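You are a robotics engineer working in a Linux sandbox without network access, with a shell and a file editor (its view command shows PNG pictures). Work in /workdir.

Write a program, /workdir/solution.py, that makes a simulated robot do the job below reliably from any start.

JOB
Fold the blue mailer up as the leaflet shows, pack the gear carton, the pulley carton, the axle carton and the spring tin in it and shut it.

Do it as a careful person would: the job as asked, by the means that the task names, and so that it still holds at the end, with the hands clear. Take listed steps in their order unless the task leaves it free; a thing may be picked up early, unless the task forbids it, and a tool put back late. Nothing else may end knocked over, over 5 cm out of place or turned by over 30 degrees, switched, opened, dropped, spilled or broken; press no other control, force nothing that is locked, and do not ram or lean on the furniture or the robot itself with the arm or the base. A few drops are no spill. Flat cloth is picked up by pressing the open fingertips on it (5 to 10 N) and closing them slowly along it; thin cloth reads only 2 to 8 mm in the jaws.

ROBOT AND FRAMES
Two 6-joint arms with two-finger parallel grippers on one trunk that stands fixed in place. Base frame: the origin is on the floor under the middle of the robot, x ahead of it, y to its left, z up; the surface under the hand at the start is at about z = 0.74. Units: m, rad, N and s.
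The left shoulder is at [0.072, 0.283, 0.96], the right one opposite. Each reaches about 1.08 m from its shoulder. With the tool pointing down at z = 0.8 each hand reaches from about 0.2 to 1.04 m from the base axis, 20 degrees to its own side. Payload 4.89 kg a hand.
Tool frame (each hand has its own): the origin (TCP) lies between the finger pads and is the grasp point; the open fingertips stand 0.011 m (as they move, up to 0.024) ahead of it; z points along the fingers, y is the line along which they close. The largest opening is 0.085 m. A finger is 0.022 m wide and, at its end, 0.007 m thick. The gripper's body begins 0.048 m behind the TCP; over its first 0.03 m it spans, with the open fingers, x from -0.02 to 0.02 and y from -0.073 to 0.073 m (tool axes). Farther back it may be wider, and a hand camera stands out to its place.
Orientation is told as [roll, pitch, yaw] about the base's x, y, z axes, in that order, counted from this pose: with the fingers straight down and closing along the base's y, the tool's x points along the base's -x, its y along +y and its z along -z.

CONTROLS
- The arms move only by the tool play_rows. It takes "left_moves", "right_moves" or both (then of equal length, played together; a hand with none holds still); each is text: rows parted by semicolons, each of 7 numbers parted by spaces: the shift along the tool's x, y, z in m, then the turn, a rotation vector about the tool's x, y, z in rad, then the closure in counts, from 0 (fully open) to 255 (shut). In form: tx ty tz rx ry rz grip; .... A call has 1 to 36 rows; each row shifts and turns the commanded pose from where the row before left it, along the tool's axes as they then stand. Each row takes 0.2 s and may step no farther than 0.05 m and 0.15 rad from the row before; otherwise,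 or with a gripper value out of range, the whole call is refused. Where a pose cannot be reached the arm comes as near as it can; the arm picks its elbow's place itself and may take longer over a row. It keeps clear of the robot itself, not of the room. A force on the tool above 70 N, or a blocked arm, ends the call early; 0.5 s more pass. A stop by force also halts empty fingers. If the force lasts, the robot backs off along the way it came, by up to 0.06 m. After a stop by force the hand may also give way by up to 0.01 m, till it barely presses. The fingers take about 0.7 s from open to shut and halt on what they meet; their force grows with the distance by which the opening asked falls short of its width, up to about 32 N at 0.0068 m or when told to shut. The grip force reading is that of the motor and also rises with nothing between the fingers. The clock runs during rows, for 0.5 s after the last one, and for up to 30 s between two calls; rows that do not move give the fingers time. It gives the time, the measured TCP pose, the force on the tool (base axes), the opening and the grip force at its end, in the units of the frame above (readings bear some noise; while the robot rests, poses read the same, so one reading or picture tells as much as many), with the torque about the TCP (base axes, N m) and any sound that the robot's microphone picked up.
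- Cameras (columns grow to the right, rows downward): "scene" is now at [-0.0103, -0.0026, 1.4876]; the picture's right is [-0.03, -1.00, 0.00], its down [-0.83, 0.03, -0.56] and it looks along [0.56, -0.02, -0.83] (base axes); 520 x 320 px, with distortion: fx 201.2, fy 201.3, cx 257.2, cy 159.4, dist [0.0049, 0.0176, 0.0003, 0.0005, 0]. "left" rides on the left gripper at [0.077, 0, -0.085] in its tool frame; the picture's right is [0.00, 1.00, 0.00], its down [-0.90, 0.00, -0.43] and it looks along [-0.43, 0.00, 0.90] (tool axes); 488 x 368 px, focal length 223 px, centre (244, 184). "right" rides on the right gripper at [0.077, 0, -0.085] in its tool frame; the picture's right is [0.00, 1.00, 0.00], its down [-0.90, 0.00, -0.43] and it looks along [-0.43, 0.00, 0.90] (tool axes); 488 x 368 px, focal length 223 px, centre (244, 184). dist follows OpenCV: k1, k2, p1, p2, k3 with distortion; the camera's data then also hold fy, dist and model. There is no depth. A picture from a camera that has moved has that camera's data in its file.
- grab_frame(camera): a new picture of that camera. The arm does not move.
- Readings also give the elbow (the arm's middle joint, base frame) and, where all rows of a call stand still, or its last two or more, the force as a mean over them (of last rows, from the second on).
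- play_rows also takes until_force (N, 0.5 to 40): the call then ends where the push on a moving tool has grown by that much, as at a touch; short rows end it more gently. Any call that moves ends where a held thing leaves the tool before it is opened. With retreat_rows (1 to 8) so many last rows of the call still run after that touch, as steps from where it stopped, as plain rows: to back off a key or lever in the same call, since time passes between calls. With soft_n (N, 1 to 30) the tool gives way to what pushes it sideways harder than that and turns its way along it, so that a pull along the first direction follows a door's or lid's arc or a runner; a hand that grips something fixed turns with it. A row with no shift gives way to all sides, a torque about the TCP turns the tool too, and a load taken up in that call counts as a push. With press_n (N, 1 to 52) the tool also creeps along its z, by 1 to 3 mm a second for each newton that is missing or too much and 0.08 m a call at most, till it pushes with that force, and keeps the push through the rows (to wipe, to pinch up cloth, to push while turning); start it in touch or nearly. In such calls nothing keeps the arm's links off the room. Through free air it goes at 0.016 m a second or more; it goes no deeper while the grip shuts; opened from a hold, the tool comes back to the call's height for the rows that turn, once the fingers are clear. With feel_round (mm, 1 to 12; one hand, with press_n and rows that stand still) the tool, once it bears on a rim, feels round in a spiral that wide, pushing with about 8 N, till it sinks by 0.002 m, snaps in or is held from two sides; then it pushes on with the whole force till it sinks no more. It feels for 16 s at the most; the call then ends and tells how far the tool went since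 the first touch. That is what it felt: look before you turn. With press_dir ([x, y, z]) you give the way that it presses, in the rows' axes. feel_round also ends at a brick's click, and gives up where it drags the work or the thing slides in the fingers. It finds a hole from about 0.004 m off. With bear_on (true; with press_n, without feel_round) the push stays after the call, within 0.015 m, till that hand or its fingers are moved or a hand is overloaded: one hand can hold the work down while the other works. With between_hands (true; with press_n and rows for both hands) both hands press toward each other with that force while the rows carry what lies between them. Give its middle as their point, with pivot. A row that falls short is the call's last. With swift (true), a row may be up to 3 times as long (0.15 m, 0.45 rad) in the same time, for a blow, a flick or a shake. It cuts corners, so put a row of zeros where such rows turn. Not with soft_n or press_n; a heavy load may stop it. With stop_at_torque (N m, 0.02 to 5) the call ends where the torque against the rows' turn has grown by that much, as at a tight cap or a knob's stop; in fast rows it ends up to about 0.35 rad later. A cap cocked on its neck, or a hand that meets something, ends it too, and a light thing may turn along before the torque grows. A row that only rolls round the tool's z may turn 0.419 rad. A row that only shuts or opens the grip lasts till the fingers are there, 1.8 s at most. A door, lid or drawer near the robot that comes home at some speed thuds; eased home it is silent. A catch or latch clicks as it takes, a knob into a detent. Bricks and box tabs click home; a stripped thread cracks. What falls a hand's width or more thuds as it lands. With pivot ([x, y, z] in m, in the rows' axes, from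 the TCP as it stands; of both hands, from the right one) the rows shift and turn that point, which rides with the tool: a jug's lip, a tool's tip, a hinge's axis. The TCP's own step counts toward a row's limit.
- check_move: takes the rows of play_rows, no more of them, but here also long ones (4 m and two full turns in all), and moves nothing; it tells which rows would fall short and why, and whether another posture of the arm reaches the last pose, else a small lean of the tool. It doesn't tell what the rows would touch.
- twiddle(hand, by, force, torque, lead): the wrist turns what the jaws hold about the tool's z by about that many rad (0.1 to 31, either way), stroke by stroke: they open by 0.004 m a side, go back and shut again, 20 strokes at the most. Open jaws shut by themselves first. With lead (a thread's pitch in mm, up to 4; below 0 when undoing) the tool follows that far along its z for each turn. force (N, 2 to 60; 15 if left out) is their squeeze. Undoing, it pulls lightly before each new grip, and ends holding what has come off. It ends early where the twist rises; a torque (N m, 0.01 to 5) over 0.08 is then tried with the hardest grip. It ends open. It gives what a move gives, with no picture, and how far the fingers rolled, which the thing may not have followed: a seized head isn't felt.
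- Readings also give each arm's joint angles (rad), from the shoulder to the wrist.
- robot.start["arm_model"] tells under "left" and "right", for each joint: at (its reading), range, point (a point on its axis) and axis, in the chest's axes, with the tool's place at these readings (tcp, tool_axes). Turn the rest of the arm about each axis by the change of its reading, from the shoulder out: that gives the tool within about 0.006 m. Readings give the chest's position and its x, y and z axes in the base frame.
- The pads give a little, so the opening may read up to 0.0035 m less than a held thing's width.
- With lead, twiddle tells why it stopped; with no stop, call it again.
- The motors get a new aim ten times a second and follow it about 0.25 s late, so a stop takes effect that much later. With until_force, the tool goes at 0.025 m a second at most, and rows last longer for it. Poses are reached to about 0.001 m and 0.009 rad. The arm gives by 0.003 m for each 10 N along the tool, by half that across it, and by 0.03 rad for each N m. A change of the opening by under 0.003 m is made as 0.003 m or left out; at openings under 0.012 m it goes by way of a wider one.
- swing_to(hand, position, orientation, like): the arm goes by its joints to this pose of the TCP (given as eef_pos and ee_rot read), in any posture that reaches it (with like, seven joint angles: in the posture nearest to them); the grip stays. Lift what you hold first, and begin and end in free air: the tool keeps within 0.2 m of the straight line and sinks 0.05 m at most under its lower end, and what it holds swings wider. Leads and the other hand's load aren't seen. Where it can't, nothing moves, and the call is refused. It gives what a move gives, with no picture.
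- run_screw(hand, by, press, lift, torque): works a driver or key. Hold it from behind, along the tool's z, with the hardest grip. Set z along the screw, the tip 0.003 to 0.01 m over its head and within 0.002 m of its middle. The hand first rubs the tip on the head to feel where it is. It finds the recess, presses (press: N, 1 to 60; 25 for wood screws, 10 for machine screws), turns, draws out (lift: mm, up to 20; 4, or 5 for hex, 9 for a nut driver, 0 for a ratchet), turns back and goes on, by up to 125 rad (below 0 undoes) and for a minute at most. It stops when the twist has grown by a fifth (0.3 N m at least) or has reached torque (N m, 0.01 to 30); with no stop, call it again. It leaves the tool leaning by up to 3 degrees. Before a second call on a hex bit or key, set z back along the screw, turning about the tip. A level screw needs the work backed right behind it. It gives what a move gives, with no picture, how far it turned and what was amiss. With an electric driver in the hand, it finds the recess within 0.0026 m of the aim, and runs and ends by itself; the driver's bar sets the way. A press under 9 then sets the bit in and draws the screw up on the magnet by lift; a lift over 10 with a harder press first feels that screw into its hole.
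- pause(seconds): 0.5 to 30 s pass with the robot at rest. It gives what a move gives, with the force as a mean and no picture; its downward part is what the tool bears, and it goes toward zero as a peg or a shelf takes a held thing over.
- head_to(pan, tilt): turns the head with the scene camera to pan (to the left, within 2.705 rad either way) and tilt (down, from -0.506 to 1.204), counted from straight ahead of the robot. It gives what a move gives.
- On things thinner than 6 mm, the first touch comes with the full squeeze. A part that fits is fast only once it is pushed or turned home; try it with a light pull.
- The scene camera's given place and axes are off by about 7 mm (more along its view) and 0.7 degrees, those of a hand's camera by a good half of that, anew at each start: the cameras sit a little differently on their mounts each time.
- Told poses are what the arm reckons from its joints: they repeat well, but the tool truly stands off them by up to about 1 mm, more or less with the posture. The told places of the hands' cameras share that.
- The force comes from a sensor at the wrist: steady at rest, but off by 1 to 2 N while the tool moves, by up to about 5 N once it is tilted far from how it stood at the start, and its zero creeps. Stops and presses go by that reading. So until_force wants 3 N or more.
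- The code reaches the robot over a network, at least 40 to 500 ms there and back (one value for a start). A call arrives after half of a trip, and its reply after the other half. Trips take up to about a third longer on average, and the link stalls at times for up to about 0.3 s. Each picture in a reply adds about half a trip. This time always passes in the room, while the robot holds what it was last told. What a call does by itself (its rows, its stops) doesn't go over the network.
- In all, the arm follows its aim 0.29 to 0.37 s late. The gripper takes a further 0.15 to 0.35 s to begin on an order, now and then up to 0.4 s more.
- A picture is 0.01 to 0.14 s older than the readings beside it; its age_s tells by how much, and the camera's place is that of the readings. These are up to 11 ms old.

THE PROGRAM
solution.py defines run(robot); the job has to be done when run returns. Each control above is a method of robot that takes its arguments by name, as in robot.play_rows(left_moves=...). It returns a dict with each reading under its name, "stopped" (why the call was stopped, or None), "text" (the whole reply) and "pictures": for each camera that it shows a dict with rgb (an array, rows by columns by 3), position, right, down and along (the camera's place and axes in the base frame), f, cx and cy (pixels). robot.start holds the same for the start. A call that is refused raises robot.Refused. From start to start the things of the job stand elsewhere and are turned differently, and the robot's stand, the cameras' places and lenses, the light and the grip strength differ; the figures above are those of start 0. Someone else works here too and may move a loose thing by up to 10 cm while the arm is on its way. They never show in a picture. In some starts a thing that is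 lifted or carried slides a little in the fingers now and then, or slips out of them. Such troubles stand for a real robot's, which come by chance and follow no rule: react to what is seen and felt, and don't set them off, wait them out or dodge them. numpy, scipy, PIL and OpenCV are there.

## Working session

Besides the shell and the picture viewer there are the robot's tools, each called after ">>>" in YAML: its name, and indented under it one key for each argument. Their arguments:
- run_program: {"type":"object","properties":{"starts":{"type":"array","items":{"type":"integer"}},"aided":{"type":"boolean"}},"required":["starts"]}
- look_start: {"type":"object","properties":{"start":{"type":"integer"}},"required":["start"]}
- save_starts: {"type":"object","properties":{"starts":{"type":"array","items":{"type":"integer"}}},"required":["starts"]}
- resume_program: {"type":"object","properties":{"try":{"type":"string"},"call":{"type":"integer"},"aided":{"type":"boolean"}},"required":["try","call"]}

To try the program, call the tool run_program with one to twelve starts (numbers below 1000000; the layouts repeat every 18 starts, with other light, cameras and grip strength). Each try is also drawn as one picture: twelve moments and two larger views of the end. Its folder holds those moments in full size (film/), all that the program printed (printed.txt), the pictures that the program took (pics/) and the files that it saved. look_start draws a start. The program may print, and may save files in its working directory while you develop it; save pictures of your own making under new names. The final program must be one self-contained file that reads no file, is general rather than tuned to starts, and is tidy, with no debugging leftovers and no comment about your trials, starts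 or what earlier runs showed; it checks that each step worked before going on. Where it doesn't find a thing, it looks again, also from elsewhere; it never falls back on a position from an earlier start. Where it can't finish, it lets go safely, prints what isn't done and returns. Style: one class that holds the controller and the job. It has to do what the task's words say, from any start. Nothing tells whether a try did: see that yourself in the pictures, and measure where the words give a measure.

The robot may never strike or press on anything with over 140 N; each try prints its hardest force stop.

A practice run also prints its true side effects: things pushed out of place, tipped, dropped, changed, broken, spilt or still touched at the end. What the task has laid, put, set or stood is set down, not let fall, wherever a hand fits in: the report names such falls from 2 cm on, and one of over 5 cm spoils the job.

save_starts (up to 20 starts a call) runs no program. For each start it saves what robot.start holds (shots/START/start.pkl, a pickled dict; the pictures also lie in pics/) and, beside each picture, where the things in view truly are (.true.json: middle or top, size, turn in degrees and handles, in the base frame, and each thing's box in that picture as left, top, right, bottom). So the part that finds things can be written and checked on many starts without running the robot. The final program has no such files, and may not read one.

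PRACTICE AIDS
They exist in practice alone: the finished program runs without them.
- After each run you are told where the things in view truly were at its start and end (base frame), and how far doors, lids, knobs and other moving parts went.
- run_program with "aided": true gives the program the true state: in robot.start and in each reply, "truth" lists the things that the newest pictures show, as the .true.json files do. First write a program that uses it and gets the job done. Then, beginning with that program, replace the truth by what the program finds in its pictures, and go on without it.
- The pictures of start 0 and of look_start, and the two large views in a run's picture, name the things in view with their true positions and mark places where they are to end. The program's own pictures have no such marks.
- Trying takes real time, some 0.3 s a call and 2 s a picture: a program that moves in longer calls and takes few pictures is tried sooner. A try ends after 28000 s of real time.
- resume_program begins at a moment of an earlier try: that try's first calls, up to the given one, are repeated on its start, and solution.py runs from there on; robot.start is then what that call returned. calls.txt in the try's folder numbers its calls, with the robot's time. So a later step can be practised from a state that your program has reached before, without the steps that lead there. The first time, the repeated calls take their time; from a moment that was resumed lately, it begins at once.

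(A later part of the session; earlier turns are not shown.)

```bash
                      for point in (place - (reach + 9) * direction, place + ((slot - place) @ direction - reach) * direction))
        self.move(hand, self.pose((*start[:2] * (1, 0.5), 105), axes, 30), self.pose((*start[:2], 80), axes), rows=3)
        self.move(hand, self.pose((*start[:2], 32), axes))
        if self.touch_down(hand, 24) < 12:
            self.move(hand, self.pose(end, axes), step=6)
            self.shift(hand, -6 * direction)
            self.items[name][:2] += (self.frame[0] @ direction)[:2] * ((slot - place) @ direction)
        self.rise(hand, 90)
        self.move(hand, self.pose((0, -15, 135), axes, 70))
        self.see_item(name, self.look(hand), 40)

    def pack(self, name):
        """Lays an item in the mailer and pushes it to its slot."""
        item = ITEMS[name]
        if not self.in_mailer(name):
            if name in self.items and self.grips(name)[0][0] < 2:
                self.set_aside(name, self.needed_room(vec(self.state["x"], self.state["y"], self.state["yaw"])[None], []) - 50)
            hand, width = self.pick(name)
            side, (x, y) = SIDE[hand], item.drop
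            azimuth = -90 + side * item.grip_turn
            held = heading(self.goal[hand].axes[:, 0]) - self.state["yaw"]
            start = self.item_place(name)
            entry = [(190 * np.sign(start[0]), -15, 105)] if start[1] > -70 else []
            near = y - 8 * (name == "pulley carton")
            self.carry(hand, name, width, (start + (0, 0, 105), held), *[(point, azimuth) for point in entry],
                       ((x, min(y, -15), 105), azimuth), ((x, near, 100), azimuth), ((x, near, 26), azimuth), ((x, y, 24), azimuth))
            self.set_down(hand, name, width)
            if hand == RIGHT:
                self.move(hand, self.perch(hand))
        for _ in range(3):
            if abs(self.item_place(name)[:2] - item.slot).max() < 7:
                break
            self.push_item(name)
        if not self.in_mailer(name):
            raise RuntimeError(f"the {name} is not in the mailer")
        self.move(LEFT, self.perch(LEFT))

E
cat > src/g_job.py <<'E'
    # ---------------------------------------------------------------- the job

    def retreat(self):
        """Frees each hand that is not holding the mailer, and takes it up."""
        for hand in SIDE:
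            if hand not in self.holds:
                self.settle(hand)
                self.set_jaws(hand, min(self.opening(hand) + 12, 85))
                if self.tip(hand)[2] < 150:
                    self.shift(hand, self.frame[0].T @ self.goal[hand].axes[:, 2] * -70)
                self.rise(hand, 200)

    def attempt(self, what, step, tries=4):
        """Runs a step, and after a mishap backs off and runs it again."""
        for _ in range(tries):
            try:
                return step()
            except RuntimeError as mishap:
                print(f"{what}: {mishap}")
                self.retreat()
        raise RuntimeError(f"{what} did not work")

    def fold(self, what, hand, action, limits):
        """Makes a fold, and repeats it till the cameras show its creases within their limits."""
        def done():
            return all(low <= self.state[name] <= high for name, (low, high) in limits.items())

        for _ in range(4):
            if done():
                return
            for holder, force in list(self.holds.items()):
                if self.force(holder)[2] < 0.4 * force:
                    self.bear_down(holder, force)
            expected = None
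            try:
                expected = action()
            except RuntimeError as mishap:
                print(f"{what}: {mishap}")
                self.retreat()
            self.move(hand, self.perch(hand))
            self.locate(expected)
        if not done():
            raise RuntimeError(f"{what} did not work")

    def begin(self, stage, hold=None):
        """Lets go, makes room for a stage, and takes hold of the mailer for it."""
        def once():
            for hand in list(self.holds):
                self.let_go(hand)
            self.locate()
            self.make_room(stage)
            for hand in SIDE:
                self.move(hand, self.perch(hand))
            self.locate()
            if hold:
                hold()
                self.locate()

        self.attempt(f"getting ready for the {stage}", once)

    def fold_ears(self, side):
        for end, wall in ((1, "back"), (-1, "front")):
            name = f"{HAND[side]} {wall} ear"
            self.fold(f"folding the {name}", HAND[side], lambda: self.fold_ear(side, end), {name: (75, 115)})

    def fold_side(self, side):
        hand = HAND[side]
        self.fold(f"rolling the {hand} wall", hand, lambda: self.roll_side(side), {f"{hand} outer wall": (84, 96)})

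    def fold_mailer(self):
        self.begin("walls", self.hold_panel)
        self.fold("lifting the back wall", RIGHT, self.lift_back, {"back": (50, 110)})
        self.fold("raising the front wall", RIGHT, self.raise_front, {"front": (80, 105)})
        self.fold("squaring the back wall", RIGHT, self.press_back, {"back": (82, 105)})
        self.fold("straightening the lid", RIGHT, self.straighten_lid, {"lid": (-15, 6)})
        self.begin("right ears", lambda: self.hold_wall(-1, 18))
        self.fold_ears(1)
        self.begin("left side", lambda: self.hold_wall(1, 18))
        self.fold_ears(-1)
        self.fold_side(-1)
        self.begin("right side", lambda: self.hold_wall(-1, 30))
        self.fold_side(1)
        self.fold("folding the right wing", RIGHT, lambda: self.fold_wing(1), {"right wing": (85, 110)})
        self.begin("lid flaps", lambda: self.hold_wall(1, 30, 32, 15))
        self.fold("folding the left wing", LEFT, lambda: self.fold_wing(-1), {"left wing": (85, 110)})
        self.fold("creasing the tuck flap", LEFT, self.crease_tuck, {"tuck": (35, 90)})

    def run(self):
        left = ["folding the mailer", *[f"packing the {name}" for name in ITEMS], "shutting the lid"]
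        try:
            self.attempt("finding the blank", self.survey, 2)
            self.fold_mailer()
            left.pop(0)
            self.begin("shutting")
            for name in ITEMS:
                self.attempt(left[0], lambda: self.pack(name), 6)
                left.pop(0)
            self.locate()
            self.attempt("holding the mailer", self.hold_rim)
            self.fold("shutting the lid", LEFT, self.shut_lid, {"lid": (85, 100)})
            left.pop(0)
        except RuntimeError as mishap:
            print(f"Giving up: {mishap}")
        try:
            self.holds.clear()
            self.retreat()
        except RuntimeError as mishap:
            print(f"Backing off: {mishap}")
        print("Not done: " + ", ".join(left) if left else "The mailer is folded, packed and shut.")


def run(robot):
    MailerJob(robot).run()
E
cat > tmp/p1.py <<'E'
exec(open('/workdir/tmp/lib.py').read())
ST={'walls':{},'right ears':{'back':87,'front':88,'left back ear':-17,'right back ear':-17,'left front ear':-23,'right front ear':-23},
'left side':{'right back ear':89,'right front ear':89},'right side':{'left back ear':89,'left front ear':89,'left outer wall':90,'left rim':90,'left inner wall':90},
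'lid flaps':{'right outer wall':90,'right rim':90,'right inner wall':90,'right wing':92},'shutting':{'left wing':92,'lid':-31,'tuck':50}}
outs=[]
for s in [int(a) for a in sys.argv[1:]] or range(18,30):
    J=Job(); J.state,J.table,J.items,J.table_colour=pickle.load(open(f'tmp/map{s}.pkl','rb')); g=J.table['grid']; o=''
    im=np.zeros((*g.shape[:2],3),np.uint8); im[J.table['from edge']>0]=200; im[J.table['taken']]=90; im[J.table['from tall']==0]=50; im[J.from_items(ITEMS)<0]=(0,150,0)
    im=cv2.resize(im,None,fx=2,fy=2,interpolation=0)
    def ol(c): cv2.drawContours(im,[2*k for k in cv2.findContours(np.uint8(J.silhouette(J.state,g)),0,1)[0]],-1,c,1)
    ol((255,0,0)); t0=time.time()
    for k,(n,ch) in enumerate(ST.items()):
        J.state.update(ch); way=J.plan_slide(n)
        room=J.needed_room(way,[n]); blk=[i[0] for i in J.items if room[J.from_items([i])<0].min()<6] if len(way)>1 else []
        J.state.update(zip(('x','y','yaw'),way[-1])); ax,org=J.frame
        lw=min(J.leeway(h,org+ax@(p-24.5*Q[:,2]),ax@Q) for h,p,Q in J.stages()[n][0])
        o+=' | '+('%d:%d,%d,%d%s '%(len(way)-1,*way[-1],''.join(blk)) if len(way)>1 else '')+'L%d'%lw
        if len(way)>1: ol([(0,0,255),(0,140,255),(255,0,255),(0,255,255),(255,255,0),(255,255,255)][k])
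    print(s,o,'%.1fs'%((time.time()-t0)/6)); outs.append(im.transpose(1,0,2)[::-1,::-1][80:480,70:510])
while len(outs)%4: outs.append(outs[0]*0)
cv2.imwrite('tmp/a.png',np.vstack([np.hstack(outs[i:i+4]) for i in range(0,len(outs),4)]))
E
python3 tmp/p1.py
```

```text
18  | 11:501,16,-100gpa L40 | L145 | L184 | 4:541,36,-90a L217 | L169 | L69 2.8s
19  | 8:379,-452,-137s L36 | 14:499,-402,-112a L35 | L32 | L35 | 17:489,-262,-62as L35 | 20:579,-122,-17as L29 2.8s
20  | 7:463,-169,-87g L122 | L70 | L93 | L94 | L66 | 8:423,-89,-122 L39 2.7s
21  | 18:579,-178,-62g L38 | L97 | L86 | L54 | L40 | 5:629,-128,-37 L34 2.9s
22  | 11:373,-114,-88gs L34 | 9:453,-64,-108gpa L42 | L107 | L57 | L107 | L40 2.7s
23  | 18:623,-81,-137s L33 | 9:693,-1,-92a L195 | L157 | L192 | L36 | 8:673,18,-52 L38 2.8s
24  | 16:528,-42,-97s L36 | L145 | 5:578,-2,-82as L214 | L219 | L127 | L37 2.7s
25  | 4:420,-157,-86g L78 | L30 | L58 | L76 | L53 | 7:440,-87,-116 L37 2.5s
26  | 6:370,-107,-87s L30 | 8:450,-67,-107as L37 | L102 | L54 | L102 | L35 2.5s
27  | 14:510,-15,-119a L67 | L104 | L169 | 6:570,34,-94 L233 | L145 | L39 2.8s
28  | 2:566,-147,-57 L37 | L100 | L83 | L43 | L59 | 5:606,-97,-57 L37 2.7s
29  | 17:561,-22,-124 L42 | 13:601,-92,-59 L93 | L147 | L27 | L80 | L36 2.8s
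```

```bash
cd /workdir; ls; wc -l src/*
```

```text
__pycache__
dev
dev_033
l2.sh
last.sh
pics
runs
shots
show.py
solution.py
src
start0
tmp
  100 src/a_head.py
  219 src/b_control.py
  373 src/c_vision.py
  131 src/d_plan.py
  315 src/e_fold.py
  168 src/f_pack.py
  113 src/g_job.py
 1419 total
```

```bash
cd /workdir; cat src/a_head.py src/b_control.py
```

```text
"""Folds the blue mailer, packs the three cartons and the tin in it and shuts it.

Lengths are millimetres, angles degrees and forces newtons. The mailer frame has its origin on the
table under the middle of the mailer's floor, x to the right, y toward the lid and z up. A side is
-1 (left) or +1 (right). One hand holds the card while the other folds it.
"""
import re
from collections import namedtuple

import cv2
import numpy as np
from scipy import ndimage
from scipy.spatial import ConvexHull
from scipy.spatial.transform import Rotation

LEFT, RIGHT, SCENE = "left", "right", "scene"
HAND = {-1: LEFT, 1: RIGHT}
SIDE = {LEFT: -1, RIGHT: 1}
POINTING_DOWN = np.diag([-1.0, 1.0, -1.0])
CARD = 3.0
CELL = 5.0

Pose = namedtuple("Pose", "tcp axes width")
Item = namedtuple("Item", "length width rounding grip_turn drop slot")

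# In packing order. The hand cannot reach the walls with a carton in it, so each is set down at
# `drop` and pushed to `slot`. `grip_turn` is the angle from its length to the line of the jaws.
ITEMS = {
    "gear carton": Item(70, 48, 0, 0, (-15, 27), (-49, 27)),
    "pulley carton": Item(60, 44, 0, 0, (-15, -21.5), (-53, -21.5)),
    "axle carton": Item(80, 26, 0, 90, (42, 2), (42, 37)),
    "spring tin": Item(52, 52, 26, 0, (26, -13), (26, -13)),
}
ITEM_HEIGHT = 18.0


def vec(*values):
    return np.array(values, float)


def sin(angle):
    return np.sin(np.radians(angle))


def cos(angle):
    return np.cos(np.radians(angle))


def heading(direction):
    return np.degrees(np.arctan2(direction[1], direction[0]))


def wrap(angle):
    return (angle + 180) % 360 - 180


def unit(vectors):
    return vectors / (np.linalg.norm(vectors, axis=-1, keepdims=True) + 1e-12)


def turn(x=0.0, y=0.0, z=0.0):
    """The rotation matrix of a rotation vector."""
    return cv2.Rodrigues(np.radians(vec(x, y, z)))[0]


def pointing(azimuth, lean_x=0.0, lean_y=0.0):
    """Tool axes: fingers down, the camera's side toward the azimuth, the wrist leaning toward +x and +y."""
    return turn(x=-lean_y) @ turn(y=lean_x) @ turn(z=azimuth + 180) @ POINTING_DOWN


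def cut_panels():
    """The blank: name -> (parent, point on the crease, axis of the crease, outline)."""
    def mirrored(half):
        return half + [(-x, y) for x, y in reversed(half)]

    panels = {"floor": (None, None, None, mirrored([(108, -61.5), (108, 61.5)]))}
    for end, name in ((-1, "front"), (1, "back")):
        panels[name] = ("floor", (0, 61.5 * end), (end, 0), mirrored([(105, 61.5 * end), (105, 124.5 * end)]))
    panels["lid"] = ("back", (0, 124.5), (1, 0), mirrored([(97, 124.5), (97, 244.2)]))
    panels["tuck"] = ("lid", (0, 244.2), (1, 0), mirrored([(92.5, 244.2), (92.5, 278), (90, 288), (81, 297.5), (71, 300.5)]))
    for side, hand in HAND.items():
        def add(name, parent, half):
            outline = [(side * x, y) for x, y in half]
            panels[f"{hand} {name}"] = (parent, (outline[0][0], 0), (0, -side), outline)

        def strip(near, far, near_half, far_half):
            return [(near, -near_half), (far, -far_half), (far, far_half), (near, near_half)]

        for end, name in ((-1, "front"), (1, "back")):
            ear = [(105, 64.5), (162.2, 65), (162.2, 106), (138, 119.6), (105, 122.3)]
            add(f"{name} ear", name, [(x, y * end) for x, y in ear])
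        add("outer wall", "floor", strip(108, 171.3, 62.5, 62.5))
        add("rim", f"{hand} outer wall", strip(171.3, 178.2, 58.3, 58.3))
        add("inner wall", f"{hand} rim", strip(178.2, 238.5, 58.3, 55.3))
        add("wing", "lid", [(97, 125), (111, 129.7), (123, 138.5), (138, 156), (150.7, 177), (150.7, 218), (97, 237.3)])
    return panels


PANELS = cut_panels()
CREASES = [name for name in PANELS if name != "floor"]

class MailerJob:
    """The controller and the job. A step that goes wrong raises RuntimeError and is tried again."""

    def __init__(self, robot):
        self.robot = robot
        self.reply = robot.start
        self.goal = {hand: Pose(*self.measured(hand), self.opening(hand)) for hand in SIDE}
        self.holds = {}
        self.state = {"x": 0.0, "y": 0.0, "yaw": 0.0, "z": 740.0, **dict.fromkeys(CREASES, 0.0),
                      **{(camera, i): 0.0 for camera in (LEFT, RIGHT, SCENE) for i in range(6)}}
        self.table_colour, self.table, self.items = {}, {}, {}
        self.model_card()

    # ---------------------------------------------------------------- readings and frames

    def note(self, reply):
        self.reply = reply
        return reply

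    def measured(self, hand):
        axes = Rotation.from_euler("xyz", self.reply[hand + "_ee_rot"]).as_matrix() @ POINTING_DOWN
        return 1000 * vec(*self.reply[hand + "_eef_pos"]), axes

    def opening(self, hand):
        return 1000 * self.reply[hand + "_gripper_width"]

    def shoulder(self, hand):
        start = self.robot.start
        return 1000 * (vec(*start["chest position"]) + start["arm_model"][hand]["point"][0])

    @staticmethod
    def tip_length(width):
        """How far the fingertips stand ahead of the TCP."""
        return np.interp(width, [0, 18, 31, 45, 58, 72, 85.3], [24.5, 24.6, 23.8, 22.2, 19.9, 16, 11.2])

    @property
    def frame(self):
        return turn(z=self.state["yaw"]), vec(self.state["x"], self.state["y"], self.state["z"])

    def to_mailer(self, point):
        axes, origin = self.frame
        return (point - origin) @ axes

    def to_base(self, point):
        axes, origin = self.frame
        return origin + point @ axes.T

    def tip(self, hand, offset=(0, 0, 0)):
        tcp, axes = self.measured(hand)
        return self.to_mailer(tcp + axes @ (vec(0, 0, self.tip_length(self.opening(hand))) + offset))

    def force(self, hand):
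        return vec(*self.reply[hand + "_wrist_force"]) @ self.frame[0]

    def pose(self, point, axes, width=0.0, offset=(0, 0, 0)):
        """The pose that puts the middle of the fingertips, or a spot offset from it, at a point of the mailer frame."""
        axes = self.frame[0] @ axes
        return Pose(self.to_base(vec(*point)) - axes @ (vec(0, 0, self.tip_length(width)) + offset), axes, width)

    def leeway(self, hand, tcp, axes):
        """About how far the tool may stray from here before the arm is at a limit or meets the robot."""
        side, wrist = SIDE[hand], tcp - 242 * axes[:, 2]
        x, y, z = np.moveaxis(wrist - self.shoulder(hand), -1, 0)
        span = np.hypot(x, y)
        ahead = np.sqrt(np.maximum(span ** 2 - 133 ** 2, 1))
        swing = np.degrees(np.arctan2(y, x) - side * np.arctan2(133, ahead))
        pitch = np.degrees(np.arctan2(axes[0, 2] * cos(swing) + axes[1, 2] * sin(swing), -axes[2, 2]))
        stretch = np.hypot(ahead - 100 * cos(pitch), z - 100 * sin(pitch))
        outward = cos(pitch) * (axes[0, 0] * cos(swing) + axes[1, 0] * sin(swing)) + sin(pitch) * axes[2, 0]
        roll_left = np.degrees(np.arccos(np.clip(outward, -1, 1))) - 5
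        from_other = np.linalg.norm((wrist - self.shoulder(HAND[-side]))[..., :2], axis=-1)
        from_trunk = np.minimum(tcp[..., 0], wrist[..., 0]) + np.maximum(abs(wrist[..., 1]) - 450, 0) - 205
        return np.min([817 - stretch, stretch - 158, span - 160, 4 * roll_left, from_other - 285, from_trunk,
                       8 * (52 - side * swing)], axis=0)

    def in_reach(self, hand, pose):
        """The pose, drawn toward the middle of the arm's range as far as is needed."""
        home = vec(480, -300 * SIDE[hand], pose.tcp[2])
        places = np.linspace(pose.tcp, home, 40)
        return pose._replace(tcp=places[np.minimum(self.leeway(hand, places, pose.axes), 12).argmax()])

    # ---------------------------------------------------------------- motion

    def between(self, hand, a, b, step, rows):
        """Rows from one pose to the next; the hand rolls the way that keeps its last joint off its stop."""
        def angles(pose):
            lean_x, lean_y, roll = Rotation.from_matrix(pose.axes @ POINTING_DOWN).as_euler("XYZ", degrees=True)
            away = heading(pose.tcp - 242 * pose.axes[:, 2] - self.shoulder(hand)) - 12 * SIDE[hand]
            return vec(lean_x, lean_y, away + wrap(roll - away))

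        first, last = angles(a), angles(b)
        if abs(wrap(last[2] - first[2])) < 30:
            last[2] = first[2] + wrap(last[2] - first[2])
        count = int(max(rows, np.ceil(np.linalg.norm(b.tcp - a.tcp) / step), np.ceil(np.linalg.norm(last - first) / 7.5)))
        while True:
            turns = Rotation.from_euler("XYZ", np.linspace(first, last, count + 1), degrees=True)
            if (turns[:-1].inv() * turns[1:]).magnitude().max() < 0.145:
                break
            count += 1
        places = np.linspace(a.tcp, b.tcp, count + 1)
        return [Pose(tcp, axes @ POINTING_DOWN, b.width) for tcp, axes in zip(places[1:], turns[1:].as_matrix())]

    def play(self, hand, path, **options):
        """One call of play_rows; gives why it stopped."""
        rows = []
        for pose in path:
            last = self.goal[hand]
            change = np.r_[(pose.tcp - last.tcp) @ last.axes / 1000, Rotation.from_matrix(last.axes.T @ pose.axes).as_rotvec()]
            closure = np.interp(pose.width, [0, 2.7, 8, 12.6, 18, 31.3, 45.1, 58.5, 72.2, 85.3],
                                [255, 245, 230, 215, 200, 160, 120, 80, 40, 0])
            rows.append(" ".join(f"{value:.6f}" for value in change) + f" {round(float(closure))}")
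            self.goal[hand] = pose
        try:
            reply = self.note(self.robot.play_rows(**{hand + "_moves": ";".join(rows)}, **options))
        except self.robot.Refused as refusal:
            self.settle(hand)
            raise RuntimeError(f"a move of the {hand} hand was refused: {refusal}") from refusal
        return reply["stopped"] or ("out of reach" if "out of reach" in reply["text"] else "")

    def move(self, hand, *poses, step=40, rows=1, **options):
        """Takes a hand through poses, in steps no longer than `step` and with at least `rows` rows to each."""
        def rows_through(targets):
            return [row for a, b in zip([self.goal[hand], *targets], targets) for row in self.between(hand, a, b, step, rows)]

        path, restarts = rows_through(poses), 0
        while path:
            part, path = path[:36], path[36:]
            stopped = self.play(hand, part, **options)
            if not stopped:
                continue
            self.settle(hand)
            restarts += 1
            if "held thing" in stopped and restarts < 6:
                rest = part[min(int(re.search(r"row (\d+)", stopped)[1]), len(part)) - 1:]
                path = rows_through(rest[:1]) + rest[1:] + path
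            elif stopped == "out of reach" and np.linalg.norm(self.goal[hand].tcp - part[-1].tcp) < 12:
                path = rows_through(path[:1]) + path[1:]
            else:
                raise RuntimeError(f"the {hand} hand did not get through: {stopped}")

    def settle(self, hand):
        """Takes the measured pose as the commanded one."""
        self.goal[hand] = Pose(*self.measured(hand), self.goal[hand].width)

    def shift(self, hand, by, **options):
        self.move(hand, self.goal[hand]._replace(tcp=self.goal[hand].tcp + self.frame[0] @ by), **options)

    def set_jaws(self, hand, width, rows=4):
        self.move(hand, self.goal[hand]._replace(width=width), rows=rows)

    def pause(self, seconds):
        self.note(self.robot.pause(seconds=seconds))

    def touch_down(self, hand, depth=25, force=4):
        """Lowers the hand till it touches; gives the height of the fingertips."""
        start = self.goal[hand]
        path = self.between(hand, start, start._replace(tcp=start.tcp - (0, 0, depth)), 3, 1)
        stopped = self.play(hand, path, until_force=force)
        if "as much as was asked" in stopped:
            self.goal[hand] = start._replace(tcp=vec(*start.tcp[:2], self.measured(hand)[0][2]))
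        elif stopped:
            self.settle(hand)
        return self.tip(hand)[2]

    def land(self, hand, point, axes, offset):
        """Sets the shut fingertips on the table beside the card; gives their height."""
        self.move(hand, self.pose((*point[:2], 60), axes, 0, offset), self.pose((*point[:2], 25), axes, 0, offset))
        height = self.touch_down(hand, 32)
        if height > 2.2:
            raise RuntimeError("the fingertip came down on something")
        return height

    def feel_edge(self, hand, direction, force, first=5.0):
        """Steps along the table till the card's edge pushes back."""
        before = self.force(hand) @ direction
        self.shift(hand, direction * first - (0, 0, 0.5), step=2)
        for _ in range(10):
            push = before - self.force(hand) @ direction
            if push > force - 0.7:
                return
            self.shift(hand, direction * (1.8 if push < 2.5 else max((force - push) / 3, 0.7)))
        raise RuntimeError("the fingertip did not meet the card's edge")

    def bear_down(self, hand, force):
        """Presses down, and keeps pressing while the other hand works."""
        down = [float(value) for value in -self.goal[hand].axes[2]]
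        self.move(hand, self.goal[hand], rows=4, press_n=force, press_dir=down, bear_on=True)
        self.settle(hand)
        self.holds[hand] = force

    def rise(self, hand, height):
        """Goes straight up from wherever the hand is, pressed in or not."""
        for _ in range(2):
            self.settle(hand)
            if self.tip(hand)[2] < height - 5:
                self.shift(hand, (0, 0, height - self.tip(hand)[2]))
        self.settle(hand)

    def overhead(self, hand, target, height, swing=0.0, width=0.0):
        """A pose for a view of a target on the table, with the camera swung from the side that faces the shoulder."""
        azimuth = heading(self.shoulder(hand) - target) + swing
        place = vec(target[0] + 38 * cos(azimuth), target[1] + 38 * sin(azimuth), self.state["z"] + height)
        return self.in_reach(hand, Pose(place + (0, 0, self.tip_length(width)), pointing(azimuth), width))

    def park(self, hand):
        """Takes the hand high up to its own side of the mailer."""
        centre = self.to_base(vec(0, 60, 0))
        ahead = unit(centre * (1, 1, 0))
        parked = self.overhead(hand, centre + 330 * turn(z=-90 * SIDE[hand]) @ ahead - 40 * ahead, 300, 80 * SIDE[hand])
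        self.settle(hand)
        above = self.goal[hand]._replace(tcp=vec(*self.goal[hand].tcp[:2], parked.tcp[2]))
        self.move(hand, self.in_reach(hand, above), parked, step=48)

    def perch(self, hand):
        """Where a hand waits between steps: in front of its corner of the mailer, which its camera sees between the jaws."""
        side = SIDE[hand]
        return self.in_reach(hand, self.pose((170 * side, -70, 200), pointing(-90 + 50 * side, 17 * side, -14), 85))
```

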